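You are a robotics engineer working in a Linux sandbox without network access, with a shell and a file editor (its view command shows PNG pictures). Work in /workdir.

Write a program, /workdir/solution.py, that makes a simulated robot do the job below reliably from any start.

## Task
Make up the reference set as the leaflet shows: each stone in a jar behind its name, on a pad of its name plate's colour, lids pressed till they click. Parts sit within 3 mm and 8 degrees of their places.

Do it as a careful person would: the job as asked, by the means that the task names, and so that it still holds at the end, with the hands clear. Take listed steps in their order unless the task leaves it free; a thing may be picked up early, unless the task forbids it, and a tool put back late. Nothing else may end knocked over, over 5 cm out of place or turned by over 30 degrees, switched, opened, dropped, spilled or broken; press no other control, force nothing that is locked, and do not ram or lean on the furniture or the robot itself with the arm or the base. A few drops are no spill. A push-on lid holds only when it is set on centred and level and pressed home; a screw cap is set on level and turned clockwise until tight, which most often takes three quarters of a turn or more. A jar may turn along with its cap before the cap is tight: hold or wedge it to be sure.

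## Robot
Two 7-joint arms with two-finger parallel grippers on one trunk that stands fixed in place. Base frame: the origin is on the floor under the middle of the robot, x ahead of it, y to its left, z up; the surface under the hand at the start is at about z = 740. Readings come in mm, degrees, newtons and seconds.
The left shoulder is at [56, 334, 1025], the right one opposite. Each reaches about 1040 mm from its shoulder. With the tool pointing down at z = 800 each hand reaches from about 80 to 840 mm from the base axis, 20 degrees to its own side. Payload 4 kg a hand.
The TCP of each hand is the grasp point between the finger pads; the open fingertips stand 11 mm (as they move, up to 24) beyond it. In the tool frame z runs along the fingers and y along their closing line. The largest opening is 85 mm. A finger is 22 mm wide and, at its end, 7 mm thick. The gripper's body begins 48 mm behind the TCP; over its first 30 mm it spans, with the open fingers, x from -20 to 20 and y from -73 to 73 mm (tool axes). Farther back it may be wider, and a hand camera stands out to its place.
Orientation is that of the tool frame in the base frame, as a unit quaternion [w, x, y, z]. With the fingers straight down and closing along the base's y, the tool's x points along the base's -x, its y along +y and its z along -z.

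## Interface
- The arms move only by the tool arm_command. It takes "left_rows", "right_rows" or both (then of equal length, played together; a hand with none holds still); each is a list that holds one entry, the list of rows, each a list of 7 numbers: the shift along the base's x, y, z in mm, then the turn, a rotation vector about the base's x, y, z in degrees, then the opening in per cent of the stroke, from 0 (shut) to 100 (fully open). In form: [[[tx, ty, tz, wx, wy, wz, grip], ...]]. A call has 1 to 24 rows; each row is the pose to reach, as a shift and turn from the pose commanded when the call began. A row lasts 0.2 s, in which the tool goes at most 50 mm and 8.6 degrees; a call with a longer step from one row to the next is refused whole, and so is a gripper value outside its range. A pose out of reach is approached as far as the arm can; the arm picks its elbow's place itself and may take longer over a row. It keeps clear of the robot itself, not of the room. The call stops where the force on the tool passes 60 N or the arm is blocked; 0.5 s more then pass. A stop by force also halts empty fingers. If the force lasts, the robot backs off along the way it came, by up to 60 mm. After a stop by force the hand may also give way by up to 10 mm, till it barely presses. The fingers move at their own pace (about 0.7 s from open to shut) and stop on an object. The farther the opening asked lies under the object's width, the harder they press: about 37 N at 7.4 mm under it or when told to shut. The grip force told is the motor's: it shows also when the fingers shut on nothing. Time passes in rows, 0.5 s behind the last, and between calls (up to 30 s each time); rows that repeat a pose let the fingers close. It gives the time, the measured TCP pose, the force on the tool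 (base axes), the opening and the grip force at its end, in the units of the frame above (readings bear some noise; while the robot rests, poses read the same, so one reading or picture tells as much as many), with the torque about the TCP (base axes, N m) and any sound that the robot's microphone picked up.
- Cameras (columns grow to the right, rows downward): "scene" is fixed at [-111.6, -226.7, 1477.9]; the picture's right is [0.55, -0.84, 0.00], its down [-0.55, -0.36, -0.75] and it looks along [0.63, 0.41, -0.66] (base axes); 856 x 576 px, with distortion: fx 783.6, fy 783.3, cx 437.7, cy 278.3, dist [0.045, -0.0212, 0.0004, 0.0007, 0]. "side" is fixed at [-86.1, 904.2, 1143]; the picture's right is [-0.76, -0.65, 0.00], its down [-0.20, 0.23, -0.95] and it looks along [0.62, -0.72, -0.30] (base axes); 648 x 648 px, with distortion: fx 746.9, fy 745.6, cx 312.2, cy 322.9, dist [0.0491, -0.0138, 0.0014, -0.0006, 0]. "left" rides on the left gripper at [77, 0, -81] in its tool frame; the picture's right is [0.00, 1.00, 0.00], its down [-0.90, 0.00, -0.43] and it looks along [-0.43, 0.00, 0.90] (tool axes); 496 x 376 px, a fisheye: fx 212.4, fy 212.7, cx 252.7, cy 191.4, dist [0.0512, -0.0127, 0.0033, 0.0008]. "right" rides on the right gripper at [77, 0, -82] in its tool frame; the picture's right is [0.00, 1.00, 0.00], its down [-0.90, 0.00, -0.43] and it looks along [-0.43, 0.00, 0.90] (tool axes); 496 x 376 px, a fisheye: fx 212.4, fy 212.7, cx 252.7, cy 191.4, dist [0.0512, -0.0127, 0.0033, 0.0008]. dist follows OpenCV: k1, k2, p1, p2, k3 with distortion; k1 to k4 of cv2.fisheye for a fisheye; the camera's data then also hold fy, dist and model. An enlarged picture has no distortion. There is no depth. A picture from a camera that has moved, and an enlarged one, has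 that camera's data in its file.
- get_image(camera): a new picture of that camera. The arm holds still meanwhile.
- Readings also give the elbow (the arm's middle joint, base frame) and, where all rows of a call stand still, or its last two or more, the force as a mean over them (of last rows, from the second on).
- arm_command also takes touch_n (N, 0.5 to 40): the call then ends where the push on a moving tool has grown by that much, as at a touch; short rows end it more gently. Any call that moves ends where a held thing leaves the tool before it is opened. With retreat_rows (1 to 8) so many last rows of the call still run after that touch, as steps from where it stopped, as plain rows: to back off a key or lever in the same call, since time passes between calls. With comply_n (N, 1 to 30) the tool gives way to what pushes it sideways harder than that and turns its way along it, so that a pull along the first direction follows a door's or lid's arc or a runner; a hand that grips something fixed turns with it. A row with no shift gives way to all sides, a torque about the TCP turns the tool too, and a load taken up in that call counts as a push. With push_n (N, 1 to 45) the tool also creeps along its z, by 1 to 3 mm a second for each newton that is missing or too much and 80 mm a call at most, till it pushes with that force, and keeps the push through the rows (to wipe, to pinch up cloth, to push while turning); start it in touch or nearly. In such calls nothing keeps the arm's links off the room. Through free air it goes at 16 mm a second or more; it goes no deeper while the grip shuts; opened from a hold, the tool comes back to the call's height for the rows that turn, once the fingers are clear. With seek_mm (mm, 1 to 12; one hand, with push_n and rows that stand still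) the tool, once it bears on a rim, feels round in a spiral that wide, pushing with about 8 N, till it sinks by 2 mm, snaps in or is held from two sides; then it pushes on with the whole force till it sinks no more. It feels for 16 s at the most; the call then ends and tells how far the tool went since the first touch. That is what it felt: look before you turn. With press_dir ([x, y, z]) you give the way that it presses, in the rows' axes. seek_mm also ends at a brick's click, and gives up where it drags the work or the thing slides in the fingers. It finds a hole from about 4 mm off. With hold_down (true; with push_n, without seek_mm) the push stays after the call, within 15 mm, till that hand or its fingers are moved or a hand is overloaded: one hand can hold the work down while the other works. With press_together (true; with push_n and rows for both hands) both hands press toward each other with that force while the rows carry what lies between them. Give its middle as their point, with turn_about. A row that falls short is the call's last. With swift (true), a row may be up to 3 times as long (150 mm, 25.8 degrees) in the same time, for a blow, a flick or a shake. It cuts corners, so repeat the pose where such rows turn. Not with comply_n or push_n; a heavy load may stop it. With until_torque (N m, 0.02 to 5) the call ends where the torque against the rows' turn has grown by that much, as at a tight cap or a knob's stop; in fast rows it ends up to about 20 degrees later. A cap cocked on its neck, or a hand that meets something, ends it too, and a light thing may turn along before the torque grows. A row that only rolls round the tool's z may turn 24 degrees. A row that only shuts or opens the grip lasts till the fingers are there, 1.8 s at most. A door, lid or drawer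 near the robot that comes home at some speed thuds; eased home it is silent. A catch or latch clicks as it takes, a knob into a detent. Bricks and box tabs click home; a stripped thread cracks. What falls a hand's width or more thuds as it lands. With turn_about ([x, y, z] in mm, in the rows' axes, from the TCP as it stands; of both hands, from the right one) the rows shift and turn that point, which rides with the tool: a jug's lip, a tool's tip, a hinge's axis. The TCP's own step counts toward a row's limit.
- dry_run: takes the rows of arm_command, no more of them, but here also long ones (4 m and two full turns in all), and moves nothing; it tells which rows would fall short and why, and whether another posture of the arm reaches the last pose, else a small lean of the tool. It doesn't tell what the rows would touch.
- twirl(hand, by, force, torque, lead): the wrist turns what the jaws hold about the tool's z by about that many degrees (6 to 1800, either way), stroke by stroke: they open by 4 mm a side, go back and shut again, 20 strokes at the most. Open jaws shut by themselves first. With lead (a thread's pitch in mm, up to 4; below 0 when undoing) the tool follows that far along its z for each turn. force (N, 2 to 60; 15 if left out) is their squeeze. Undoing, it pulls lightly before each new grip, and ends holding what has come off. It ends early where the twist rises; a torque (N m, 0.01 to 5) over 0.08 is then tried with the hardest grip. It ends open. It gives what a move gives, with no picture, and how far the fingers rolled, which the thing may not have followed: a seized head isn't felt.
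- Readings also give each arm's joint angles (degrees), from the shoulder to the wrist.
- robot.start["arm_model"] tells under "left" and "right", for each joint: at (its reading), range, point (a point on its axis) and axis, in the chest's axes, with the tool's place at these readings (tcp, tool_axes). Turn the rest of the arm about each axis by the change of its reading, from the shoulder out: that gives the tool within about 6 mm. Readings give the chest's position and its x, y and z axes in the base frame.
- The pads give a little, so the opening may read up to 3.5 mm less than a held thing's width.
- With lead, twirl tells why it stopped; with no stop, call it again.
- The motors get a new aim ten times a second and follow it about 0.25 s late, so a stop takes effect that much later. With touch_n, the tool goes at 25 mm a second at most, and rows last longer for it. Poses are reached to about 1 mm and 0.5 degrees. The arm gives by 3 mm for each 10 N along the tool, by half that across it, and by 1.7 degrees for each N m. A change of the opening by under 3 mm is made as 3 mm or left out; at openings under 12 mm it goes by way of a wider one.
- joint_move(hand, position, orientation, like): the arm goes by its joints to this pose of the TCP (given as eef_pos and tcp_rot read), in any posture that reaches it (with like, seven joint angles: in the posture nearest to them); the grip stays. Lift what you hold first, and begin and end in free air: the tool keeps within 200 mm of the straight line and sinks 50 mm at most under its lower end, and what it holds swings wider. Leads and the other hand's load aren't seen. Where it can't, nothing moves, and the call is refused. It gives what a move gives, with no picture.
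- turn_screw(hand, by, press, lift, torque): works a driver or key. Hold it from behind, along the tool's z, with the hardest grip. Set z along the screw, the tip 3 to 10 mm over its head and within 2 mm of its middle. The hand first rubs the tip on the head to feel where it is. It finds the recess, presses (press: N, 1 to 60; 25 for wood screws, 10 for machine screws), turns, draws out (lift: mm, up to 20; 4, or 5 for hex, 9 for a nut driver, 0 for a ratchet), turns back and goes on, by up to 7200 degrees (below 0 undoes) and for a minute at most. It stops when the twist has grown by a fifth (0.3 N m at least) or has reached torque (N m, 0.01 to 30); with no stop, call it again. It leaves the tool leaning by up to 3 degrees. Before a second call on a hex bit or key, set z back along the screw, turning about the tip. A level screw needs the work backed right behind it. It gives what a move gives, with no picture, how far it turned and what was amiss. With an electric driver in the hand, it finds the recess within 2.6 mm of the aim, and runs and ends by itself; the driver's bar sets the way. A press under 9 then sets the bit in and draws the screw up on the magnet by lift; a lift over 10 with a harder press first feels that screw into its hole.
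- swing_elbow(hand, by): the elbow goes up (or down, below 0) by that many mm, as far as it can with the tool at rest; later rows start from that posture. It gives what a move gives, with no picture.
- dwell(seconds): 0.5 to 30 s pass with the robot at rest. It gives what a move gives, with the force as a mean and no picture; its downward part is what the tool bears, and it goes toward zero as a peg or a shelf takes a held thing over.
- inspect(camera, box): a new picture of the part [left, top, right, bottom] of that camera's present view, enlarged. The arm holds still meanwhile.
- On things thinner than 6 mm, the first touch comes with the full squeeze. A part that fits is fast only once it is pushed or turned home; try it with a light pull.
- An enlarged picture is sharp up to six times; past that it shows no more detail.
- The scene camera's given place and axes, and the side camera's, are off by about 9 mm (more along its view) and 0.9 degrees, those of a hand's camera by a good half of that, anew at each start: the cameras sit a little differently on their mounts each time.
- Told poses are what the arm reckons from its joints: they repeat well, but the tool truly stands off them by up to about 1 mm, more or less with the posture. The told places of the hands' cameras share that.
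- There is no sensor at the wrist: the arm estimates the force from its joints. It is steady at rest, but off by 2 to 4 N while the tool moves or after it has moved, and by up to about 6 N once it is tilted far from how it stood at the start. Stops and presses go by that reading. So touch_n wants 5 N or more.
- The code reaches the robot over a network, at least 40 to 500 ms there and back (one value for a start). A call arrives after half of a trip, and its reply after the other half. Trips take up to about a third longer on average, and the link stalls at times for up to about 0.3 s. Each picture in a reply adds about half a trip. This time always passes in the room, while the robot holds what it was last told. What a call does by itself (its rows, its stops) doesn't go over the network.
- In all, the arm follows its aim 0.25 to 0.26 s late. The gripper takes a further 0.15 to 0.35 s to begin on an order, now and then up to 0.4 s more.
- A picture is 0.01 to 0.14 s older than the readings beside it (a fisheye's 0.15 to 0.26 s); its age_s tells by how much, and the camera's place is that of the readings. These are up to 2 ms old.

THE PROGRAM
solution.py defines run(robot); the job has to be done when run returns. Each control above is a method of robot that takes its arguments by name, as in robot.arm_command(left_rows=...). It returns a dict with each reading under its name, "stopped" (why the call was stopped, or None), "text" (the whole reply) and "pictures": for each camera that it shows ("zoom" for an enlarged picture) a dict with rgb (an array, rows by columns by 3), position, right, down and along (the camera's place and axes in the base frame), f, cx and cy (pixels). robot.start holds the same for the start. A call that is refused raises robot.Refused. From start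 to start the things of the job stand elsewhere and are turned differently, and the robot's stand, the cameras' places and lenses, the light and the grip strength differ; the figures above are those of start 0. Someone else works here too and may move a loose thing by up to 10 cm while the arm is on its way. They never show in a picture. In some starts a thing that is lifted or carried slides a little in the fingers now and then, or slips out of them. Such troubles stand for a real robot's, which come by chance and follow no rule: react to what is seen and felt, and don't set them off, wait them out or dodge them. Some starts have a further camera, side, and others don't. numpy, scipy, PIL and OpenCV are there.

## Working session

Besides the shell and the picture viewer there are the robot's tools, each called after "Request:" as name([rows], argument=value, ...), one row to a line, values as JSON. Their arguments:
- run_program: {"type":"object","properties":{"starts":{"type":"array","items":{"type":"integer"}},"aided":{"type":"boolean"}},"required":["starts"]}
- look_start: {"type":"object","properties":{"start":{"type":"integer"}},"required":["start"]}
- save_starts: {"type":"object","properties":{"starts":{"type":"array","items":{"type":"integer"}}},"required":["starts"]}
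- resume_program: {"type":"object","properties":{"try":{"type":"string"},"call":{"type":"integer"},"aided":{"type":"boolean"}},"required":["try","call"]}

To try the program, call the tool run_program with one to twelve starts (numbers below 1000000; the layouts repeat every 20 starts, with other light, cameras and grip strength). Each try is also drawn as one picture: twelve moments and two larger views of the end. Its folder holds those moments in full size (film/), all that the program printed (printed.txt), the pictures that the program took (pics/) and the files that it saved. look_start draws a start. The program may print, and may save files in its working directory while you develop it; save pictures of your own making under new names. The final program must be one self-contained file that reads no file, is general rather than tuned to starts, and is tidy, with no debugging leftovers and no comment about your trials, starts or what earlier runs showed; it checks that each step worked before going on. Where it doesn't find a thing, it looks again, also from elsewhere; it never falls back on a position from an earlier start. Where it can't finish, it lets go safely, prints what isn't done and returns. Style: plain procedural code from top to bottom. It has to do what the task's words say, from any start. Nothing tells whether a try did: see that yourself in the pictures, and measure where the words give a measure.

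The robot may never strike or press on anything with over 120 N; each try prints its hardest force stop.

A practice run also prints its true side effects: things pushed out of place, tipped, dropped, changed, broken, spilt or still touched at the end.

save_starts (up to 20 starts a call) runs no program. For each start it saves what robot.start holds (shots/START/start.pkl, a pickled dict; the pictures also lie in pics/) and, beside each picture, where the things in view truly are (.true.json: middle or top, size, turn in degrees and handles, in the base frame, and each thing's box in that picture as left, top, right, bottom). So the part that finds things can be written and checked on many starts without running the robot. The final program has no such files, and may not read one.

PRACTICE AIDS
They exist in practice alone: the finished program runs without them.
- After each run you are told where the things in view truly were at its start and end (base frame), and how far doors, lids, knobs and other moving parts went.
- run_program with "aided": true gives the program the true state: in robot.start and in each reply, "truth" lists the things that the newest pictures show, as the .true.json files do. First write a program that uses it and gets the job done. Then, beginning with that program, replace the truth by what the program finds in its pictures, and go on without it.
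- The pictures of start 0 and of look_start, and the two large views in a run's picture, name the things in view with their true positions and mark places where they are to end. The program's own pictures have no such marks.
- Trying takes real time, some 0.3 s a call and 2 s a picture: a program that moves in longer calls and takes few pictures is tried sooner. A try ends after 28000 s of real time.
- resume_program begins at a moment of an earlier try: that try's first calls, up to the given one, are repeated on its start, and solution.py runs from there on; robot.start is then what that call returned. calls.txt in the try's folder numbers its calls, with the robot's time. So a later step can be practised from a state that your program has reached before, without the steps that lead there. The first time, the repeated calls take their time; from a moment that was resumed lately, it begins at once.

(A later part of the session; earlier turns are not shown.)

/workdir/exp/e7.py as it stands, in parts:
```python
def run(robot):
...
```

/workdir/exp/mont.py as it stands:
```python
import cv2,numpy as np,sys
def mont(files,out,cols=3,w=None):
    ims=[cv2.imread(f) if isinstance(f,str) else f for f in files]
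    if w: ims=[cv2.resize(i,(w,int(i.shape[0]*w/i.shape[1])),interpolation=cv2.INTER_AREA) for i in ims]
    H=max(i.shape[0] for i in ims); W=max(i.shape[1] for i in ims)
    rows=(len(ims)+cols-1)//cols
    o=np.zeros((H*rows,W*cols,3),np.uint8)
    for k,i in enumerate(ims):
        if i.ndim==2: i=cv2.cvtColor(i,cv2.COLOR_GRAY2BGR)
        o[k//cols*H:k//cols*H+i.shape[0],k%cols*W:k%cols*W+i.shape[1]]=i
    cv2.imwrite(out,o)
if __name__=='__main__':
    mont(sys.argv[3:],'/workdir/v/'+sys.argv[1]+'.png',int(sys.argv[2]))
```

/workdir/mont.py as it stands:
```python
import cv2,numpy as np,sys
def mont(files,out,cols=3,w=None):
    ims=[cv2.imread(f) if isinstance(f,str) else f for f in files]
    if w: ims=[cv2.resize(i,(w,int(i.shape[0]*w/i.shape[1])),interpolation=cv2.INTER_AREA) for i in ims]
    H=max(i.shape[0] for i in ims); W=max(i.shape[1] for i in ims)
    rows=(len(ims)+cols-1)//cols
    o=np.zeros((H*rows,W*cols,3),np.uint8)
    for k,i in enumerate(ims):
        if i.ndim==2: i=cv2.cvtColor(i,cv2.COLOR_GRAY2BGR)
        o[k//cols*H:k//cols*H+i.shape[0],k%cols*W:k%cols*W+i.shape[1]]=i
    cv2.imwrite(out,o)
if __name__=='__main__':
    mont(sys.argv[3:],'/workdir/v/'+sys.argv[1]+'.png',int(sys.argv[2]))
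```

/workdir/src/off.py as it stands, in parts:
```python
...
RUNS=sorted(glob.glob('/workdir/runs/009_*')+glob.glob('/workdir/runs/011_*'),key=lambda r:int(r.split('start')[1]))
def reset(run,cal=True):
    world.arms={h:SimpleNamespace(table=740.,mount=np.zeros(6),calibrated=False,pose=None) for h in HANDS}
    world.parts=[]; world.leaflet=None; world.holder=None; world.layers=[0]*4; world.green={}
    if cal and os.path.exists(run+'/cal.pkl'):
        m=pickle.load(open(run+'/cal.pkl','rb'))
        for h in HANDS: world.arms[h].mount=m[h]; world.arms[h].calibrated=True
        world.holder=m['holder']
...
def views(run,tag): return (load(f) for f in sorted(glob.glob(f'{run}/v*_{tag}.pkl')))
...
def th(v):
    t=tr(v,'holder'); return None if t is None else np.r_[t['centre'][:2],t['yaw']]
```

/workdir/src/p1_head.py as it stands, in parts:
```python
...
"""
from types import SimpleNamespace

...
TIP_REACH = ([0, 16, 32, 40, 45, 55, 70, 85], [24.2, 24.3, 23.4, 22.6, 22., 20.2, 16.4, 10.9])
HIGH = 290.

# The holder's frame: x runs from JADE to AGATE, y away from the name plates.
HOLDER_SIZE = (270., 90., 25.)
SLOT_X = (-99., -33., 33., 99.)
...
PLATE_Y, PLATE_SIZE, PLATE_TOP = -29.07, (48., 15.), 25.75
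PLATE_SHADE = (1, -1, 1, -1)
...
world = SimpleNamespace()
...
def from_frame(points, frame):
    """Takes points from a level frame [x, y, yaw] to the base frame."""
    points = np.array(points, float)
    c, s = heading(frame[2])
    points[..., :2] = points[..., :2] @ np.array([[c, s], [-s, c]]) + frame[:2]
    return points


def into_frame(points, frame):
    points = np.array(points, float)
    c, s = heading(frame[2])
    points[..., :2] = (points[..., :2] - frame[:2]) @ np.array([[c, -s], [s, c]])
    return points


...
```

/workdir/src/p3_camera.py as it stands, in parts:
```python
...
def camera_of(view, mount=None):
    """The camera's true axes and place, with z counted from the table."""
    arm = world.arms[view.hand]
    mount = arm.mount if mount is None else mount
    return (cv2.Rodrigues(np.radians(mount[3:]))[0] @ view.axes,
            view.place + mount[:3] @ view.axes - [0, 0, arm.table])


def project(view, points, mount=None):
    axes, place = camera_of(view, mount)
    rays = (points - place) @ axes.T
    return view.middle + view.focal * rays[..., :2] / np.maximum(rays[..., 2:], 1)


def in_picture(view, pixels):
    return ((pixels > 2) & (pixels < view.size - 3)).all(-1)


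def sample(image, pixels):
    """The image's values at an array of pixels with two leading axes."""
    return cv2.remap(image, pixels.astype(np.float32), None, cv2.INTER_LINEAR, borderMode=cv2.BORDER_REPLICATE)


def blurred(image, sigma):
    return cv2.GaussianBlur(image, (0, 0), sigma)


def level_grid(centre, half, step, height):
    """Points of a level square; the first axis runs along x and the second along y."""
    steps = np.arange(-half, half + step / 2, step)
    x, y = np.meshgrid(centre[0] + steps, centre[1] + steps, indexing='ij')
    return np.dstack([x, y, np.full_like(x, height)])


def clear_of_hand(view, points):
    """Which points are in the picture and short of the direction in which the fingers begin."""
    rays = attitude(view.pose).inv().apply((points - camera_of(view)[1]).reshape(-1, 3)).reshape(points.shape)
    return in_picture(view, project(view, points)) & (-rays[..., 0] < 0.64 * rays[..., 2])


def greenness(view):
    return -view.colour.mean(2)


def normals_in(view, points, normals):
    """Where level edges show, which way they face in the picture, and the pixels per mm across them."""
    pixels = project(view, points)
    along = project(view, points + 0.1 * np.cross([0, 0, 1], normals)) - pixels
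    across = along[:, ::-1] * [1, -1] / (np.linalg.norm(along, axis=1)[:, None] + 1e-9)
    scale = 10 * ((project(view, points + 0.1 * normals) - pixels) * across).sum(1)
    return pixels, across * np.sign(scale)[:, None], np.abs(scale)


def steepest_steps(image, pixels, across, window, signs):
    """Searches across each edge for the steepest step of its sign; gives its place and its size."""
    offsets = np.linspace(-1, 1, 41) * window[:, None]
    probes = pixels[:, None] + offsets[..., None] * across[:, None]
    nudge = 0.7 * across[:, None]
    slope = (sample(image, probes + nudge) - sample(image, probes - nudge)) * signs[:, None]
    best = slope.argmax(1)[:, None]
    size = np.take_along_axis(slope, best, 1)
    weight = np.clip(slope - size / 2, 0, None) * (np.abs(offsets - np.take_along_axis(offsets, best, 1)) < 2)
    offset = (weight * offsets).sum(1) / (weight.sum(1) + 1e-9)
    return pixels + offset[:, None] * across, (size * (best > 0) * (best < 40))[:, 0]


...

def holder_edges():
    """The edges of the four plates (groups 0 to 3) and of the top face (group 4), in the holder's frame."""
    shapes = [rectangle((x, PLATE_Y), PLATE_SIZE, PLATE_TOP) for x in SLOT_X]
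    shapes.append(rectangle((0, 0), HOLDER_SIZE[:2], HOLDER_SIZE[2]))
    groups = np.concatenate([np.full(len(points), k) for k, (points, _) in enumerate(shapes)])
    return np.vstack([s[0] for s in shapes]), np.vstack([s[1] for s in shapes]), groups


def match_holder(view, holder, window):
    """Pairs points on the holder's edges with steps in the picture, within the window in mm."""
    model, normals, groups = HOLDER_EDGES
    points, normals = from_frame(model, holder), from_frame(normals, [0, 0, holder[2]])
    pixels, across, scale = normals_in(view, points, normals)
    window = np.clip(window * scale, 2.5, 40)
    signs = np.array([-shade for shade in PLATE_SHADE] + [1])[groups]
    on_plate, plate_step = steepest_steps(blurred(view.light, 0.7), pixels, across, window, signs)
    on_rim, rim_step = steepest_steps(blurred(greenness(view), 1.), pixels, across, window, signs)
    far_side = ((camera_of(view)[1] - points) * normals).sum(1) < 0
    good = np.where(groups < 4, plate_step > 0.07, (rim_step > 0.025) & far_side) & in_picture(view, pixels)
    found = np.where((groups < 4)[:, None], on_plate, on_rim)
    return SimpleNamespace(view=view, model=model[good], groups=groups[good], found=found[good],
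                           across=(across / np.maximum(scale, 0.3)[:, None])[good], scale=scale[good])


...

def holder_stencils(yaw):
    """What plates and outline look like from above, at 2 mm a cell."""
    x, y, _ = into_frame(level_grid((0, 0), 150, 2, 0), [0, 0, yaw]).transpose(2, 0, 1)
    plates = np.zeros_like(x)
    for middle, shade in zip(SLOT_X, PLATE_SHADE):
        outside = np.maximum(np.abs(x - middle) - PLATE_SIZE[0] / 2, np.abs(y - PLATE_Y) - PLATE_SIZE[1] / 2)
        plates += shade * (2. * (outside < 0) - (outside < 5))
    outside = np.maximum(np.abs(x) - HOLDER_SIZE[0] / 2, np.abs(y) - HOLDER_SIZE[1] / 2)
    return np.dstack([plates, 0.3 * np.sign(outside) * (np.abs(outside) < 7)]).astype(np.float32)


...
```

```bash
cd /workdir/src; cat aid_task.py; cat ../exp/cal1.py
```

```text
import pickle, time
np.set_printoptions(suppress=True,linewidth=300)
LOG=open('log.txt','w')
def log(*a): print(round(world.readings['time'],1),*a,file=LOG,flush=True)
NAMES={'jar':'gem jar','white pad':'jar pad','black pad':'jar pad','lid':'jar lid'}
def begin(robot):
    world.robot, world.readings = robot, dict(robot.start)
    world.arms={}
    for hand in HANDS:
        pose=measured_pose(hand,0); picture=robot.start['pictures'][hand]
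        back=attitude(pose).inv()
        world.arms[hand]=SimpleNamespace(aim=pose.copy(),pose=pose,grip=100.,table=740.,lens=picture,
            eye=back.apply(picture['position']-pose[:3]),axes=back.apply([picture[k] for k in('right','down','along')]))
    world.holder=world.leaflet=None; world.parts=[]; world.layers=[0]*4; world.n=0; world.T={}
def look(hand,centre,radius,tag,**meta):
    arm=world.arms[hand]
    ring=np.array([np.r_[centre[:2]+radius*heading(a),arm.table+centre[2]+dz] for a in range(0,360,20) for dz in(-13,13)])
    X=(attitude(arm.pose).inv().apply(ring-arm.pose[:3])-arm.eye)@arm.axes.T
    r=np.hypot(X[:,0],X[:,1])+1e-9; th=np.arctan2(r,X[:,2]); c=arm.lens; k=c['dist']
    td=th*(1+k[0]*th**2+k[1]*th**4+k[2]*th**6+k[3]*th**8)
    u=np.c_[c['cx']+c['f']*td*X[:,0]/r,c['cy']+c['fy']*td*X[:,1]/r]
    size=np.array(c['rgb'].shape[1::-1])
    lo=np.clip(u.min(0),0,size-32); hi=np.clip(u.max(0),lo+32,size)
    rep=world.robot.inspect(camera=hand,box=[int(v) for v in np.r_[lo,hi]])
    p=rep['pictures']['zoom']; world.n+=1
    pickle.dump(dict(pic=p,hand=hand,pose=arm.pose.copy(),gap=reading(hand,'finger_gap'),truth=rep.get('truth'),tag=tag,centre=centre,layers=list(world.layers),**meta),open(f'v{world.n:03d}_{tag}.pkl','wb'))
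    world.truth=rep.get('truth') or []
    return p
def tr(kind,c,r=150):
    name=NAMES.get(kind,kind)
    L=[t for t in world.truth if name in t['name'] and distance(t['centre'],c)<r]
    return min(L,key=lambda t:np.linalg.norm(np.array(t['centre'])[:len(c)]-c)) if L else None
def ts(t): return None if t is None else (t['centre'],t['yaw'],t['tilt'])
def upd_holder():
    t=tr('holder',[0,0],1e4)
    if t is None: return False
    h=np.array([*t['centre'][:2],t['yaw']],float)
    moved=world.holder is not None and distance(h,world.holder)>2.5
    if moved: log('HOLDER MOVED',world.holder,h)
    world.holder=h; return moved
def scan(hand,tag='scan'):
    arm=world.arms[hand]; h=height_of(hand)+81
    c=arm.pose[:2]+(0.13*h-77)*heading(arm.pose[3])
    return look(hand,np.r_[c,12],0.52*h,tag)
def colour_of(p,t):
    X=(np.array(t['centre'])-p['position'])@np.array([p['right'],p['down'],p['along']]).T
    u,v=int(p['cx']+p['f']*X[0]/X[2]),int(p['cy']+p['f']*X[1]/X[2])
    if not(5<u<490 and 5<v<490): return None
    return 'white pad' if p['rgb'][v-4:v+5,u-4:u+5].mean()>75 else 'black pad'
def note_parts(p,hand):
    upd_holder()
    arm=world.arms[hand]
    for t in world.truth:
        n=t['name']; c=np.array(t['centre'][:2],float)
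        if 'holder' in n or t['centre'][2]>760: continue
        if distance(c,p['position'])>215: continue
        kind={'gem jar':'jar','jar lid':'lid'}.get(n) or (colour_of(p,t) if 'pad' in n else n.split()[0])
        if kind is None: continue
        world.parts=[q for q in world.parts if distance(q.place,c)>15]+[SimpleNamespace(kind=kind,place=c,yaw=t['yaw'],radius=KINDS[kind].length/2,top=KINDS[kind].height)]
def survey():
    for hand,ys in (('right',(-250,-10)),('left',(480,230))):
        take_turn(hand)
        for x,y in ((470,ys[0]),(645,ys[0]),(645,ys[1]),(470,ys[1])):
            place=pulled_in(hand,np.array([x,y],float),HIGH)
            travel(hand,pose_at(hand,place,HIGH,easy_yaw(hand,place))); note_parts(scan(hand,'survey'),hand)
def guess_leaflet():
    pads=[p.place for p in world.parts if 'pad' in p.kind]
    world.leaflet=np.array([max(p[0] for p in pads)+35,np.mean([p[1] for p in pads])-60,0.])
def calibrate(hand):
    take_turn(hand); arm=world.arms[hand]
    az=azimuth(hand,world.holder)
    for turn,height in ((20,200),(20,110),(100,110),(100,200),(180,200),(180,110),(260,110),(260,200)):
        yaw=az+SIDE[hand]*turn
        place=pulled_in(hand,world.holder[:2]+(30 if height<150 else 0)*heading(yaw),height)
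        while leaflet_room(hand_points(np.r_[place,height,yaw,0,0],85))<30: place=place-[10,0]
        travel(hand,pose_at(hand,place,height,yaw)); look(hand,np.r_[world.holder[:2],25],140,'cal'); upd_holder()
def txt(r): return [l[:130] for l in r['text'].split('\n') if not l.startswith(('left_','right_','chest','time','left joints','right joints'))]
def st(hand): return world.arms[hand].pose.round(1),reading(hand,'finger_gap'),reading(hand,'finger_force'),reading(hand,'ft_force')
def job(kind,slot):
    K=KINDS[kind]
    c=[p for p in world.parts if p.kind==kind]
    if not c: log('none',kind); return False
    opts=[(distance(p.place,slot_place(slot))+(300 if h=='right' else 0),h,p) for p in c for h in HANDS if reaches(h,p.place) and reaches(h,slot_place(slot))]
    if not opts: log('unreachable',kind); return False
    _,hand,part=min(opts,key=lambda o:o[0]); take_turn(hand); arm=world.arms[hand]
    log('==',kind,slot,hand,part.place)
    gap=K.width+(14 if K.family!='stone' else 11); z=K.hold+tip_reach(K.width)
    def yaw_for(place,height,gap,yaw0,period,apart):
        return max(wrist_yaws(hand,place,yaw0,period),key=lambda y:yaw_room(hand,place,height,gap,y,apart))
    period=180 if K.length!=K.width else 10
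    yaw=yaw_for(part.place,z,gap,part.yaw,period,part)
    arm.grip=100.
    travel(hand,pose_at(hand,pulled_in(hand,part.place,190),190,yaw)); p=scan(hand)
    t=tr(kind,part.place,120)
    if t is None or distance(t['centre'],part.place)>3 or t['tilt']>5 and t['tilt']<175:
        log('PART MOVED',ts(t)); world.parts=[q for q in world.parts if q is not part]; note_parts(p,hand); return None
    arm.grip=100*gap/STROKE
    travel(hand,pose_at(hand,part.place,90,yaw)); look(hand,np.r_[part.place,K.height/2],K.length/2+14,'close',kind=kind)
    t=tr(kind,part.place,120)
    if t is None or distance(t['centre'],part.place)>3: log('PART MOVED 2',ts(t)); return None
    go(hand,pose_at(hand,part.place,K.height+8+tip_reach(gap),yaw))
    short=lower(hand,pose_at(hand,part.place,z,yaw))
    g=set_gap(hand,K.width-K.squeeze); log('grip',short.round(1),st(hand))
    world.parts=[q for q in world.parts if q is not part]
    top=max([25]+[KINDS[STEPS[l-1][s]].seat+KINDS[STEPS[l-1][s]].height for s,l in enumerate(world.layers) if l])
    carry=top+12+z
    def held(tag):
        look(hand,np.r_[arm.pose[:2],height_of(hand)-z+K.height/2],K.length/2+12,tag,kind=kind,slot=slot)
        t=tr(kind,arm.pose[:3]-[0,0,z-K.height/2],1000)
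        if t: log(tag,'in hand',into_frame(np.array(t['centre'])-[0,0,arm.pose[2]-z+K.height/2],arm.pose[[0,1,3]]).round(1),'yaw',round(wrap(t['yaw']-arm.pose[3]),1),'tilt',t['tilt'],st(hand)[1:3])
        else: log(tag,'not seen')
    try:
        go(hand,at_height(hand,carry)); held('lifted')
        while True:
            s=slot_place(slot); yaw=yaw_for(s,K.seat+z,K.width+8,world.holder[2],period,slot)
            travel(hand,pose_at(hand,s,carry,yaw))
            look(hand,np.r_[s,25],95,'holder',kind=kind,slot=slot)
            if not upd_holder(): break
        held('held')
    except Setback as e:
        log('SETBACK',e,st(hand),txt(world.readings)); upd(hand); return None
    s=slot_place(slot)
    entry={'jar':25,'pad':38,'stone':43,'lid':38}[K.family]
    go(hand,pose_at(hand,s,entry+4+z,yaw))
    end={'jar':K.seat+z-2,'pad':38+tip_reach(26)+1,'stone':42+tip_reach(K.width)-1.5,'lid':K.seat+z-1}[K.family]
    short=lower(hand,pose_at(hand,s,end,yaw)); log('lower short',short.round(1),'err',(arm.pose[:2]-s).round(1),st(hand),txt(world.readings))
    if short>5 and K.family in('jar','lid'):
        r=command(hand,[arm.aim]*2,push_n=8,seek_mm=3); log('seek',round(height_of(hand)-end,1),st(hand),txt(r))
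    set_gap(hand,K.width+8); arm.grip=100*60/85
    if K.family!='lid': arm.grip=100*(K.width+8)/85
    if K.family=='lid':
        go(hand,at_height(hand,105)); look(hand,np.r_[s,K.seat+K.height/2],45,'resting',kind=kind,slot=slot); set_gap(hand,0)
        lower(hand,at_height(hand,56+24-2)); z0=height_of(hand)
        for f in (20,30,38,45):
            r=command(hand,[arm.aim]*5,push_n=f); log('press',f,round(z0-24.2,1),round(height_of(hand)-24.2,1),reading(hand,'ft_force'),[t for t in txt(r) if 'joints' not in t])
            if 'snap' in r['text']: break
    go(hand,at_height(hand,120)); set_gap(hand,70)
    world.layers[slot]+=1
    look(hand,np.r_[s,K.seat+K.height/2],45,'done',kind=kind,slot=slot); t=tr(kind,np.r_[s,740+K.seat+K.height/2],1000)
    log('done',ts(t),t and into_frame(t['centre'],np.r_[s,world.holder[2]]).round(1),t and wrap(t['yaw']-world.holder[2],180))
    return True
def upd(hand):
    set_gap(hand,85); world.readings.update(world.robot.dwell(seconds=3))
    p=world.arms[hand].aim; travel(hand,pose_at(hand,pulled_in(hand,p,220),220,p[3])); q=scan(hand,'lost')
    log('after loss',[(t['name'],ts(t)) for t in world.truth if t['tilt']>1 or distance(t['centre'],p)<80]); note_parts(q,hand)
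def run(robot):
    begin(robot); t0=time.time()
    survey(); guess_leaflet()
    for hand in ('right','left'): calibrate(hand)
    for step in STEPS:
        for slot,kind in enumerate(step):
            if world.layers[slot]!=STEPS.index(step): continue
            for k in range(3):
                try: r=job(kind,slot)
                except Setback as e:
                    log('SETBACK outer',e); r=None
                    for h in HANDS: set_gap(h,60); move(h,at_height(h,max(height_of(h),120)))
                if r is not None: break
    log('end',world.layers,time.time()-t0); print(world.layers)
from geo import *
import geo
V=[load(f) for f in sorted(glob.glob('../runs/004_start0/s*.pkl'))[:13]]
for v in V:
    v['L']=cv2.GaussianBlur(np.log(v['rgb'].mean(2)+10),(0,0),.7)
    v['C']=cv2.GaussianBlur(np.log((v['rgb'][...,2]+10)/(v['rgb'][...,1]+10)),(0,0),.7)
def model(g):
    out=[]
    for k,x in enumerate((-1.5,-.5,.5,1.5)):
        P,N=rect(x*66,g[0],48,15,25+g[3]); P=P+N*np.where(N[:,:1]!=0,g[1],g[2]); out.append((P,N,'L',[-1,1][k%2],'plate'))
        P,N=circ(x*66,g[4],g[5],25); out.append((P,N,'L',1,'pocket'))
    P,N=rect(0,0,270,90,25,3); out.append((P,N,'C',-1,'out'))
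    return out
g=np.array([-29,0,0,.3,10,21.]); m=np.array([5.,0,0,0,0,0]); h=np.array([422,216,-122,740.])
for w in (6,4,2,1,.7,.7):
    obs=[]
    for v in V:
        for j,(P,N,ch,pol,kind) in enumerate(model(g)):
            if w>3 and kind=='pocket': continue
            Pw=place(P,h); Nw=place(N,[0,0,h[2],0]); u,n,sc=normals(v,m,Pw,Nw)
            e,s=edges(v[ch],u,n,np.maximum(w*sc,2.5),np.full(len(u),pol)); ok=s>(.08 if ch=='L' else .03)
            face=((cam(v,m)[1]-Pw)*Nw).sum(1)
            if kind=='out': ok&=face<0
            if kind=='pocket': ok&=face<-15
            obs.append((v,j,ok,e,n))
    def res(x,sep=False):
        M=model(x[10:16] if w<3 else g); geo.OFF[:]=x[16:18]*0
        r=[((proj(v,x[:6],place(M[j][0],x[6:10]))-e)*n).sum(1)[ok] for v,j,ok,e,n in obs]
        return r if sep else np.concatenate(r)
    s=least_squares(res,np.r_[m,h,g,0,0],loss='soft_l1',f_scale=.5); m,h,g=s.x[:6],s.x[6:10],s.x[10:16]
    print(w,np.round(m,2),np.round(h,2),np.round(g,2),np.median(np.abs(s.fun)))
for v in V:
    ob=[o for o in obs if o[0] is v]; M=model(g)
    f=lambda x:np.concatenate([((proj(v,m,place(M[j][0],x))-e)*n).sum(1)[ok] for v,j,ok,e,n in ob])
    s=least_squares(f,h,loss='soft_l1',f_scale=.5); print(v['name'][-10:],np.round(s.x-h,2),np.median(np.abs(s.fun)).round(2))
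pickle.dump((m,h,g),open('cal0.pkl','wb'))
```

```bash
cd /workdir/src; python - <<'E'
s=open('p3_camera.py').read()
a=s.index('def normals_in'); b=s.index('def steepest_steps')
s=s[:a]+'''def normals_in(view, points, normals, mount=None):
    """Where level edges show, which way they face in the picture, and the pixels per mm across them."""
    pixels = project(view, points, mount)
    along = project(view, points + 0.1 * np.cross([0, 0, 1], normals), mount) - pixels
    across = along[:, ::-1] * [1, -1] / (np.linalg.norm(along, axis=1)[:, None] + 1e-9)
    scale = 10 * ((project(view, points + 0.1 * normals, mount) - pixels) * across).sum(1)
    return pixels, across * np.sign(scale)[:, None], np.abs(scale)


'''+s[b:]
a=s.index('def match_holder'); b=s.index('def holder_stencils')
s=s[:a]+'''def match_holder(view, holder, mount, window):
    """Pairs points on the holder's edges with steps in the picture, within the window in mm."""
    model, normals, groups = holder_edges()
    points, normals = from_frame(model, holder), from_frame(normals, [0, 0, holder[2]])
    pixels, across, scale = normals_in(view, points, normals, mount)
    window = np.clip(window * scale, 2.5, 40)
    signs = np.array([-shade for shade in PLATE_SHADE] + [1])[groups]
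    on_plate, plate_step = steepest_steps(blurred(view.light, 0.7), pixels, across, window, signs)
    on_rim, rim_step = steepest_steps(blurred(greenness(view), 1.), pixels, across, window, signs)
    far_side = ((camera_of(view)[1] - points) * normals).sum(1) < 0
    good = np.where(groups < 4, plate_step > 0.07, (rim_step > 0.025) & far_side) & in_picture(view, pixels)
    return SimpleNamespace(view=view, model=model[good], groups=groups[good],
                           found=np.where((groups < 4)[:, None], on_plate, on_rim)[good],
                           across=(across / np.maximum(scale, 0.3)[:, None])[good])


def misfit(match, holder, mount):
    """How far the matched steps lie from the holder's edges, in mm."""
    return ((project(match.view, from_frame(match.model, holder), mount) - match.found) * match.across).sum(1)


def plates_matched(match, holder, mount, tolerance):
    close = np.abs(misfit(match, holder, mount)) < tolerance
    ends = np.abs(np.abs(match.model[:, 1] - PLATE_Y) - PLATE_SIZE[1] / 2) > 0.1
    return sum((close & (match.groups == k) & ends).sum() >= 8 and (close & (match.groups == k) & ~ends).sum() >= 20
               for k in range(4))


def solve_holder(matches, holder, mount, spread):
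    """The holder's frame that suits the matches best; an uncalibrated camera may shift on its mount too."""
    def errors(holder, mount):
        return np.concatenate([np.where(m.groups < 4, 1., 0.5) * misfit(m, holder, mount) for m in matches])

    if world.arms[matches[0].view.hand].calibrated:
        return least_squares(errors, holder, args=(mount,), loss='cauchy', f_scale=spread).x, mount
    best = least_squares(lambda x: np.r_[errors(x[:3], x[3:]), 0.3 * spread * x[3:] / MOUNT_PLAY],
                         np.r_[holder, mount], loss='cauchy', f_scale=spread).x
    return best[:3], best[3:]


def fit_holder(view, holder, windows):
    """Refines the holder's frame in one picture; also gives the match and how many plates bear it out."""
    mount = world.arms[view.hand].mount
    for window in windows:
        match = match_holder(view, holder, mount, window)
        if len(match.model) < 40:
            return holder, match, 0
        holder, mount = solve_holder([match], holder, mount, window / 4)
    return holder, match, plates_matched(match, holder, mount, 0.6)


'''+s[b:]
a=s.index('def holder_stencils'); 
s=s[:a]+'''@lru_cache(None)
def holder_stencil(yaw):
    """What plates and outline look like from above, at 2 mm a cell."""
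    x, y, _ = into_frame(level_grid((0, 0), 150, 2, 0), [0, 0, yaw]).transpose(2, 0, 1)
    plates = np.zeros_like(x)
    for middle, shade in zip(SLOT_X, PLATE_SHADE):
        outside = np.maximum(np.abs(x - middle) - PLATE_SIZE[0] / 2, np.abs(y - PLATE_Y) - PLATE_SIZE[1] / 2)
        plates += shade * (2. * (outside < 0) - (outside < 5))
    outside = np.maximum(np.abs(x) - HOLDER_SIZE[0] / 2, np.abs(y) - HOLDER_SIZE[1] / 2)
    return np.dstack([plates, 0.3 * np.sign(outside) * (np.abs(outside) < 7)]).astype(np.float32)


def search_holder(view, around):
    """Looks for the holder within 200 mm of a place, turned any way; answers like fit_holder."""
    grid = level_grid(around, 350, 2, HOLDER_SIZE[2])
    pixels = project(view, grid)
    light, green = sample(blurred(view.light, 1), pixels), sample(blurred(greenness(view), 1.5), pixels)
    features = np.dstack([np.clip(light - blurred(light, 6), -0.3, 0.3),
                          np.clip(4 * (green - blurred(green, 6)), -0.3, 0.3)]) * in_picture(view, pixels)[..., None]
    guesses = []
    for yaw in range(-180, 180, 4):
        scores = cv2.matchTemplate(features, holder_stencil(yaw), cv2.TM_CCORR)
        i, j = np.unravel_index(scores.argmax(), scores.shape)
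        guesses.append((scores[i, j], *grid[i + 75, j + 75, :2], yaw))
    return fit_holder(view, np.array(max(guesses)[1:]), (5, 4, 2.5, 1.5, 1))


def fit_mount(hand, views):
    """Finds how the camera really sits on the hand from pictures of the holder; tells if they all agree."""
    arm = world.arms[hand]
    fits = [fit for fit in (search_holder(view, world.holder) for view in views) if fit[2] >= 2]
    if len(fits) < 6:
        return False
    holder, mount, matches = fits[0][0], arm.mount, [fit[1] for fit in fits]
    for spread in (5, 1, 0.3):
        holder, mount = solve_holder(matches, holder, mount, spread)
    for _ in range(2):
        matches = [match_holder(match.view, holder, mount, 1.2) for match in matches]
        holder, mount = solve_holder(matches, holder, mount, 0.4)
    if min(plates_matched(match, holder, mount, 1.) for match in matches) < 2:
        return False
    world.holder, arm.mount, arm.calibrated = holder, mount, True
    return True
'''
s=s.replace('def holder_edges','@lru_cache(None)\ndef holder_edges')
open('p3_camera.py','w').write(s)
s=open('p1_head.py').read()
s=s.replace('from types import','from functools import lru_cache\nfrom types import').replace('HIGH = 290.\n','HIGH = 290.\n# How far a hand camera is likely to sit off its given place and axes.\nMOUNT_PLAY = np.array([4, 4, 4, 0.5, 0.5, 0.5])\n')
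open('p1_head.py','w').write(s)
E
cat > t1.py <<'E'
from off import *
from multiprocessing import Pool
cv2.setNumThreads(1)
def job(run):
    reset(run,False); t0=time.time(); out=[]; L=[]
    for v in views(run,'survey'):
        h,m,n=search_holder(v,camera_of(v)[1][:2]+[50,0])
        out.append(str(n) if n<3 else f'{n}:'+str(((h-th(v)+180)%360-180).round(1)))
        if n>=3: world.holder=h
    L.append(f'{run[-11:]} {time.time()-t0:.1f} '+' '.join(out))
    V=list(views(run,'cal')); res={}
    if world.holder is None: world.holder=th(V[0])
    for hand in ('right','left'):
        t0=time.time(); W=[v for v in V if v.hand==hand]; ok=fit_mount(hand,W); res[hand]=world.arms[hand].mount; res['holder']=world.holder
        t1=time.time()-t0
        F=[fit_holder(v,world.holder,(1.5,1)) for v in W]
        E=np.array([f[0]-world.holder for f in F])
        L.append(f'    {hand} {ok} {world.arms[hand].mount} {world.holder-th(W[0])} spread {np.abs(E).max(0)} {"".join(str(f[2]) for f in F)} {t1:.1f}')
    pickle.dump(res,open(run+'/cal.pkl','wb'))
    return '\n'.join(L)
with Pool(2) as p:
    for r in p.imap(job,RUNS): print(r)
E
OMP_NUM_THREADS=1 OPENBLAS_NUM_THREADS=1 timeout 560 python t1.py
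```

```text
/009_start1 5.5 0 0 3:[-0.9 -4.9 -0.2] 4:[-0.9 -4.3 -0.2] 0 0 4:[ 3.  -3.1 -0.1] 4:[ 2.1 -4.5 -0.1]
    right True [ 3.11 -0.22  0.19 -0.2   0.36  0.25] [-1.4  -1.06  0.02] spread [0.22 0.21 0.11] 44444444 5.5
    left True [ 3.98 -3.51 -1.26 -0.26 -0.21 -0.43] [-1.17  0.61 -0.46] spread [0.24 0.22 0.08] 44444444 5.3
/009_start2 5.1 1 0 4:[ 1.8 -2.5 -0.2] 4:[ 1.4 -2.6 -0.1] 0 0 3:[ 4.4 -0.1  0.2] 4:[5.3 0.4 0.2]
    right False [0. 0. 0. 0. 0. 0.] [5.28 0.41 0.21] spread [19.76 23.2   1.24] 04000031 5.4
    left True [ 0.46 -0.37 -1.15  0.05  0.81 -0.43] [ 0.95 -0.02 -0.54] spread [0.15 0.31 0.04] 44444444 5.4
/011_start3 5.5 0 0 0 0 0 0 4:[ 1.3  1.6 -0.4] 0
    right False [0. 0. 0. 0. 0. 0.] [ 1.26  1.56 -0.41] spread [4.03 4.78 0.25] 10440410 5.3
    left False [0. 0. 0. 0. 0. 0.] [ 1.26  1.56 -0.41] spread [11.94 12.81  1.15] 04000121 5.4
/009_start4 5.3 0 1 0 4:[ 1.3  2.  -0.1] 0 0 3:[-0.6 -8.  -0.3] 4:[-1.3 -6.  -0.3]
    right True [-0.88  4.17 -7.96 -0.69  0.02 -0.36] [ 2.01  0.59 -0.5 ] spread [0.08 0.19 0.07] 44444444 5.5
    left True [ 4.85  2.53  1.07  0.27 -0.25  0.19] [ 1.28 -0.2  -0.08] spread [0.19 0.2  0.08] 44444444 5.4
/009_start5 5.2 0 0 4:[-2.2 -2.6 -0.2] 4:[-3.6 -5.2 -0.2] 0 0 4:[ 0.5 -4.5 -0.1] 4:[-0.7 -4.5 -0. ]
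    right False [0. 0. 0. 0. 0. 0.] [-0.75 -4.47 -0.01] spread [19.39 32.59  2.69] 10000000 5.4
    left True [ 1.87  2.35 -5.42 -0.38  0.12 -0.3 ] [ 0.09 -1.34 -0.38] spread [0.3  0.15 0.06] 44444444 5.5
/011_start6 5.4 0 0 1 3:[ 0.3 -1.1 -0.6] 0 0 0 4:[-5.5  1.  -0.2]
    right False [0. 0. 0. 0. 0. 0.] [-5.54  1.03 -0.24] spread [23.08 41.76  2.07] 00440000 5.4
    left False [0. 0. 0. 0. 0. 0.] [-5.54  1.03 -0.24] spread [6.99 7.02 0.92] 43400000 5.5
/011_start7 5.5 0 0 1 0 0 0 0 4:[-2.9  3.5  0.3]
    right True [-2.57  1.63 -4.15  0.17  0.12 -0.18] [-1.25 -1.18  0.01] spread [0.1  0.24 0.12] 43444444 5.6
    left False [0. 0. 0. 0. 0. 0.] [-1.25 -1.18  0.01] spread [ 5.68 31.82  4.74] 00304443 5.3
/011_start8 5.3 0 0 4:[-9.3  0.4  0.7] 4:[-8.   0.5  0.7] 0 0 4:[-0.2  0.7  0.6] 4:[0.  2.7 0.6]
    right True [ 1.89  4.67  8.02  0.66  0.36 -0.56] [-0.83  0.26 -0.04] spread [0.18 0.22 0.04] 44444444 5.6
    left True [-2.44  0.55 -1.79 -0.29  0.31  0.08] [-0.44 -0.8   0.47] spread [0.24 0.26 0.08] 44444444 5.4
/011_start9 5.3 0 0 4:[ 0.3 -4.2 -0.8] 4:[ 2.5 -4.7 -0.7] 0 0 0 3:[ 0.8 -8.1 -0.5]
    right True [ 2.85  1.75 -0.11  0.18 -0.52 -0.1 ] [ 2.02 -0.41 -0.6 ] spread [0.13 0.22 0.04] 44444444 5.5
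    left True [ 6.56 -0.85  3.02 -0.65 -0.33 -0.41] [ 0.16 -0.34 -0.82] spread [0.2  0.44 0.04] 44444444 5.5
011_start10 5.6 0 0 0 0 0 0 1 4:[-0.8 -0.8  0.5]
    right True [-0.25  1.91 -9.24  0.04  0.08 -0.2 ] [ 0.9   0.78 -0.05] spread [0.29 0.21 0.07] 44444344 5.5
    left False [0. 0. 0. 0. 0. 0.] [ 0.9   0.78 -0.05] spread [ 9.34 27.81  3.43] 12201300 5.5
011_start11 5.6 0 0 1 4:[-0.4 -3.5 -0.3] 0 0 0 0
    right True [ 0.46 -1.47 -0.52 -0.53  0.18 -0.86] [-0.01 -1.14 -1.05] spread [0.32 0.31 0.08] 43444444 5.5
    left False [0. 0. 0. 0. 0. 0.] [-0.01 -1.14 -1.05] spread [5.49 6.84 1.12] 03321410 5.4
011_start12 5.5 0 0 0 0 0 0 3:[ 1.5 -0.8 -0.8] 4:[ 3.9  2.9 -0.8]
    right True [ 2.44  4.1  -1.59 -0.92  0.04 -0.43] [-0.12  1.46 -0.39] spread [0.19 0.24 0.04] 44444344 5.7
    left False [0. 0. 0. 0. 0. 0.] [-0.12  1.46 -0.39] spread [12.05 26.66 20.96] 00002110 5.6
011_start13 5.4 0 0 0 3:[-7.6  4.7 -0.1] 0 0 4:[ 3.5 -2.8  0.7] 4:[ 4.1 -0.3  0.7]
    right False [0. 0. 0. 0. 0. 0.] [ 4.11 -0.34  0.72] spread [21.37 18.91  0.75] 00002232 5.4
    left True [ 1.3  -0.05 -2.83  0.23  0.31 -1.03] [ 0.46  0.48 -0.35] spread [0.2  0.12 0.03] 44444444 5.3
011_start14 5.7 0 0 0 4:[ 4.9 -3.  -0.3] 0 0 0 4:[-1.2  1.8  0.2]
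    right True [ 4.79 -2.86 -4.15  0.11 -0.28  0.05] [-1.17  1.07 -0.1 ] spread [0.19 0.21 0.06] 44444444 5.6
    left False [0. 0. 0. 0. 0. 0.] [-1.17  1.07 -0.1 ] spread [15.25 22.18  1.38] 33430000 5.6
011_start16 5.4 0 0 3:[-0.6  0.3  0.1] 4:[ 0.5 -0.   0.2] 0 0 3:[10.8  2.4  1. ] 4:[8.6 9.2 1.2]
    right True [ 1.76  5.82 -9.94 -0.31 -0.11  0.64] [1.62 0.26 0.8 ] spread [0.26 0.19 0.07] 44444344 5.6
    left True [-7.41 -2.93 -7.53 -0.26  0.65 -0.88] [ 0.48 -1.2   0.17] spread [0.16 0.22 0.07] 44444444 5.7
011_start18 5.3 0 0 4:[ 1.5  0.4 -0.4] 4:[ 3.4  1.5 -0.4] 0 0 3:[-0.3  3.3 -0.2] 4:[-6.2 -1.2 -0.4]
    right False [0. 0. 0. 0. 0. 0.] [-6.24 -1.24 -0.35] spread [16.65 17.06  1.16] 00004440 5.4
    left True [ 1.65  1.24  5.43 -0.17  0.17 -0.09] [-0.42  0.31 -0.55] spread [0.22 0.09 0.04] 44444444 5.7
```

```bash
cd /workdir/src; cat > t2.py <<'E'
from off import *
run=RUNS[4]; reset(run,False)
V=[v for v in views(run,'cal') if v.hand=='right']; ims=[]
for v in V:
    h,m,n=search_holder(v,th(v)); print(h,n,th(v),np.bincount(m.groups))
    im=v.rgb[...,::-1].copy()
    P=project(v,from_frame(holder_edges()[0],th(v)))
    for p in P: cv2.circle(im,tuple(np.round(p).astype(int)),0,(0,255,255))
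    for p in m.found: cv2.circle(im,tuple(np.round(p).astype(int)),0,(0,0,255))
    ims.append(im)
mont(ims,'../v/a.png',4,480)
E
python t2.py
```

```text
[482.03  86.11 166.82] 4 [483.  92. 167.] [ 70  70  70  70 434]
[684.04 -37.62 140.36] 0 [483.  92. 167.] [ 9 44 16 13  6]
[606.71  63.55 167.  ] 2 [483.  92. 167.] [  8  42  70  70 147]
[479.08  91.38 166.89] 4 [483.  92. 167.] [ 70  70  70  70 308]
[484.43  95.14 166.86] 4 [483.  92. 167.] [ 70  70  70  70 308]
[315.03 -33.16 126.75] 0 [483.  92. 167.] [ 5 33 27 27  6]
[ 353.59  213.38 -114.17] 0 [483.  92. 167.] [ 5 35 27 15 27]
[489.31  92.06 166.87] 4 [483.  92. 167.] [ 70  70  70  70 417]
```

View /workdir/v/a.png

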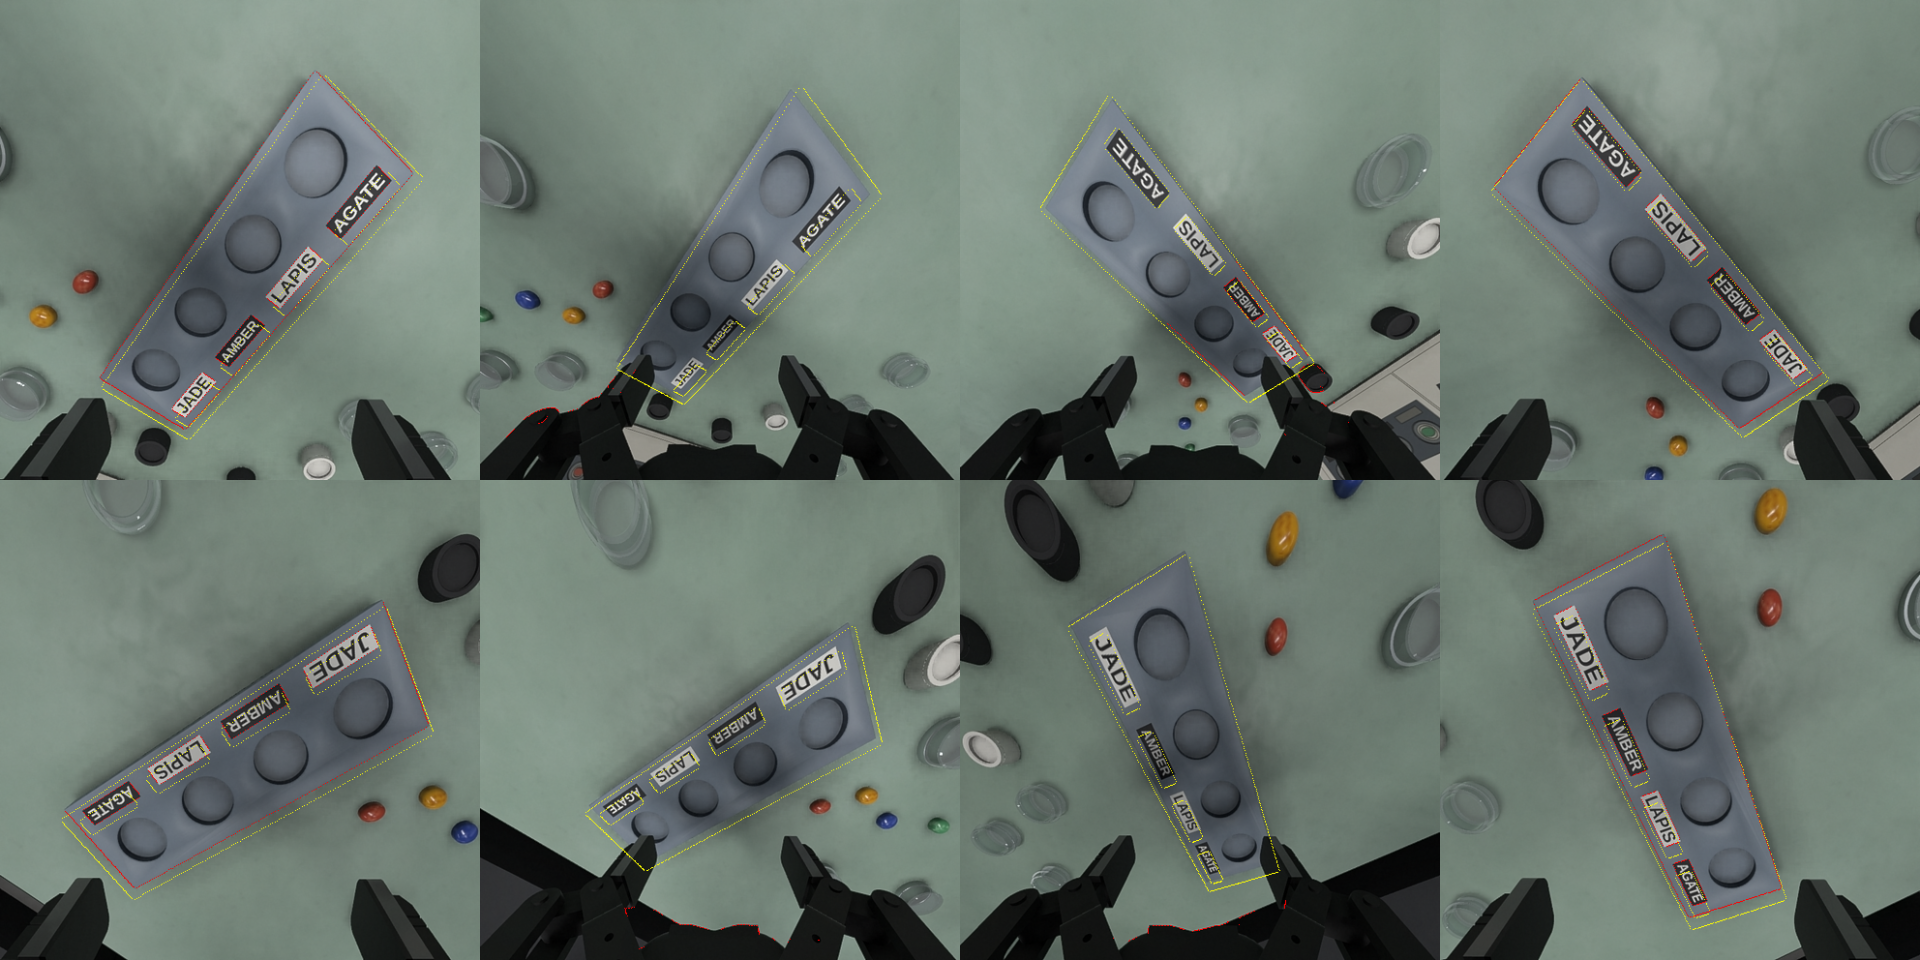

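```bash
cd /workdir/src; python - <<'E'
s=open('p3_camera.py').read()
a=s.index('def search_holder'); b=s.index('def fit_mount')
s=s[:a]+'''def search_holder(view, around, reach, yaws):
    """Looks for the holder within reach of a place and at these yaws; answers like fit_holder."""
    grid = level_grid(around, 150 + reach, 2, HOLDER_SIZE[2])
    pixels, seen = project(view, grid), clear_of_hand(view, grid).astype(np.float32)
    features = []
    for image in (blurred(view.light, 1), 4 * blurred(greenness(view), 1.5)):
        image = sample(image, pixels)
        features.append(seen * np.clip(image - blurred(seen * image, 6) / (blurred(seen, 6) + 1e-6), -0.3, 0.3))
    guesses = []
    for yaw in yaws:
        scores = cv2.matchTemplate(np.dstack(features), holder_stencil(round(yaw)), cv2.TM_CCORR)
        i, j = np.unravel_index(scores.argmax(), scores.shape)
        guesses.append((scores[i, j], *grid[i + 75, j + 75, :2], yaw))
    return fit_holder(view, np.array(max(guesses)[1:]), (5, 4, 2.5, 1.5, 1))


'''+s[b:]
s=s.replace("fits = [fit for fit in (search_holder(view, world.holder) for view in views) if fit[2] >= 2]","fits = [search_holder(view, world.holder, 30, world.holder[2:]) for view in views]\n    fits = [fit for fit in fits if fit[2] >= 3]")
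open('p3_camera.py','w').write(s)
E
sed -i 's/search_holder(v,camera_of(v)\[1\]\[:2\]+\[50,0\])/search_holder(v,camera_of(v)[1][:2]+[50,0],200,range(-180,180,4))/' t1.py
OMP_NUM_THREADS=1 OPENBLAS_NUM_THREADS=1 timeout 560 python t1.py
```

```text
/009_start1 5.4 0 0 3:[-0.9 -4.9 -0.2] 4:[-0.9 -4.3 -0.2] 0 0 4:[ 3.  -3.1 -0.1] 4:[ 2.1 -4.5 -0.1]
    right True [ 3.11 -0.22  0.19 -0.2   0.36  0.25] [-1.4  -1.06  0.02] spread [0.22 0.21 0.11] 44444444 1.0
    left True [ 3.98 -3.51 -1.27 -0.26 -0.21 -0.43] [-1.17  0.61 -0.46] spread [0.24 0.22 0.08] 44444444 1.0
/009_start2 5.4 1 0 4:[ 1.8 -2.5 -0.2] 4:[ 1.4 -2.6 -0.1] 0 0 3:[ 4.4 -0.1  0.2] 4:[5.3 0.4 0.2]
    right True [ 3.75  1.99 -6.78 -0.33 -0.07  0.05] [ 0.22  1.08 -0.08] spread [0.13 0.18 0.05] 44444434 1.0
    left True [ 0.46 -0.37 -1.15  0.05  0.81 -0.43] [ 0.95 -0.02 -0.54] spread [0.15 0.31 0.04] 44444444 1.0
/011_start3 5.5 0 0 2 0 0 0 4:[ 1.3  1.6 -0.4] 0
    right True [-0.72 -0.8   0.67  0.57 -0.04  0.38] [ 1.64 -1.35 -0.03] spread [0.19 0.2  0.06] 44444444 1.0
    left True [-3.2   0.97 -6.86  0.48 -0.22  1.01] [ 0.05 -1.09  0.54] spread [0.34 1.   0.07] 44444444 1.1
/009_start4 5.5 0 1 0 0 0 0 3:[-0.6 -8.  -0.3] 4:[-1.3 -6.  -0.3]
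    right True [-0.79  4.21 -7.9  -0.7   0.04 -0.37] [ 2.    0.58 -0.52] spread [0.09 0.18 0.07] 44444444 1.0
    left True [ 4.85  2.53  1.07  0.27 -0.25  0.19] [ 1.28 -0.2  -0.08] spread [0.19 0.2  0.08] 44444444 1.0
/009_start5 5.4 0 0 4:[-2.2 -2.6 -0.2] 4:[-3.6 -5.2 -0.2] 0 0 4:[ 0.5 -4.5 -0.1] 4:[-0.7 -4.5 -0. ]
    right True [ 3.47  6.76 -6.64  0.25  0.27 -0.05] [ 1.45 -1.14 -0.3 ] spread [0.15 0.18 0.06] 44444444 1.0
    left True [ 1.87  2.35 -5.42 -0.38  0.12 -0.3 ] [ 0.09 -1.34 -0.38] spread [0.3  0.15 0.06] 44444444 1.0
/011_start6 5.5 0 0 1 3:[ 0.3 -1.1 -0.6] 0 0 0 4:[-5.5  1.  -0.2]
    right True [ 1.66  5.03 -5.54  0.11 -0.89 -0.01] [ 1.46  0.25 -0.29] spread [0.23 0.23 0.05] 44444444 1.0
    left True [-2.3   2.44 10.71  0.19  0.49  0.35] [ 0.28 -0.79 -0.09] spread [0.39 0.2  0.04] 44444444 1.1
/011_start7 5.7 0 0 1 0 0 0 0 4:[-2.9  3.5  0.3]
    right True [-2.57  1.63 -4.15  0.17  0.12 -0.17] [-1.25 -1.18  0.01] spread [0.1  0.24 0.12] 43444444 1.1
    left True [-3.43 -0.33  6.46  0.06 -0.05 -0.14] [0.31 0.85 0.08] spread [0.26 0.45 0.08] 44444444 1.1
/011_start8 5.3 0 0 4:[-9.3  0.4  0.7] 4:[-8.   0.5  0.7] 0 0 4:[-0.2  0.7  0.6] 4:[0.  2.7 0.6]
    right True [ 1.68  4.73  7.98  0.65  0.32 -0.53] [-0.86  0.28  0.01] spread [0.22 0.23 0.04] 44444444 1.0
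    left True [-2.44  0.55 -1.79 -0.29  0.31  0.08] [-0.44 -0.8   0.47] spread [0.24 0.26 0.08] 44444444 1.0
/011_start9 5.7 0 0 4:[ 0.3 -4.2 -0.8] 4:[ 2.5 -4.7 -0.7] 0 0 0 3:[ 0.8 -8.1 -0.5]
    right True [ 2.85  1.75 -0.11  0.18 -0.52 -0.1 ] [ 2.02 -0.41 -0.6 ] spread [0.13 0.22 0.04] 44444444 1.0
    left True [ 6.56 -0.85  3.02 -0.65 -0.33 -0.41] [ 0.16 -0.34 -0.82] spread [0.2  0.44 0.04] 44444444 1.0
011_start10 5.8 0 0 0 0 0 0 0 4:[-0.8 -0.8  0.5]
    right True [-0.31  1.98 -9.22  0.03  0.04 -0.02] [0.9  0.78 0.15] spread [0.22 0.22 0.07] 44444444 1.1
    left True [ 2.15  5.16 -8.25 -0.16 -0.25 -0.56] [ 0.44 -0.2   0.02] spread [0.28 0.21 0.06] 44444344 1.1
011_start11 5.5 0 0 1 4:[-0.4 -3.5 -0.3] 0 0 0 0
    right True [ 0.46 -1.47 -0.52 -0.53  0.18 -0.86] [-0.01 -1.14 -1.05] spread [0.32 0.31 0.08] 43444444 1.1
    left True [ 1.59  1.68  4.87  0.33 -0.21 -0.34] [-0.18  0.02 -0.19] spread [0.4  0.24 0.1 ] 44444444 1.0
011_start12 5.6 0 0 0 0 0 0 3:[ 1.5 -0.8 -0.8] 4:[ 3.9  2.9 -0.8]
    right True [ 2.44  4.1  -1.59 -0.92  0.04 -0.43] [-0.12  1.46 -0.39] spread [0.19 0.24 0.04] 44444344 1.0
    left False [0. 0. 0. 0. 0. 0.] [-0.12  1.46 -0.39] spread [11.51 26.66 20.91] 00002110 0.8
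011_start13 5.5 0 0 0 3:[-7.6  4.7 -0.1] 0 0 4:[ 3.5 -2.8  0.7] 4:[ 4.1 -0.3  0.7]
    right True [-3.86  3.42 10.77  0.21  0.11  0.04] [ 0.14  1.28 -0.06] spread [0.23 0.13 0.04] 44444444 1.1
    left True [ 1.3  -0.05 -2.83  0.23  0.31 -1.03] [ 0.46  0.48 -0.35] spread [0.2  0.12 0.03] 44444444 1.0
011_start14 5.2 0 0 0 4:[ 4.9 -3.  -0.3] 0 0 0 4:[-1.2  1.8  0.2]
    right True [ 4.79 -2.96 -4.15  0.13 -0.28  0.04] [-1.16  1.07 -0.12] spread [0.2  0.23 0.05] 44444444 1.0
    left True [-0.78 -0.04  8.42 -0.62  0.24 -0.22] [ 0.52  0.44 -0.1 ] spread [0.23 0.13 0.05] 44444444 1.1
011_start16 5.6 0 0 3:[-0.6  0.3  0.1] 4:[ 0.5 -0.   0.2] 0 0 3:[10.8  2.4  1. ] 4:[8.6 9.2 1.2]
    right True [  1.72   5.75 -10.    -0.29  -0.1    0.58] [1.64 0.27 0.73] spread [0.29 0.19 0.07] 44444344 1.1
    left True [-7.43 -2.85 -7.54 -0.27  0.63 -0.76] [ 0.47 -1.21  0.28] spread [0.18 0.21 0.07] 44444444 1.0
011_start18 5.4 0 0 4:[ 1.5  0.4 -0.4] 4:[ 3.4  1.5 -0.4] 1 0 3:[-0.3  3.3 -0.2] 4:[-6.2 -1.2 -0.4]
    right True [-0.49 -5.97  3.82 -0.05 -0.25  0.01] [-2.14 -0.17 -0.27] spread [0.24 0.22 0.07] 44444444 1.0
    left True [ 1.79  1.12  5.37 -0.14  0.21 -0.15] [-0.39  0.32 -0.63] spread [0.17 0.08 0.03] 44444444 1.0
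```

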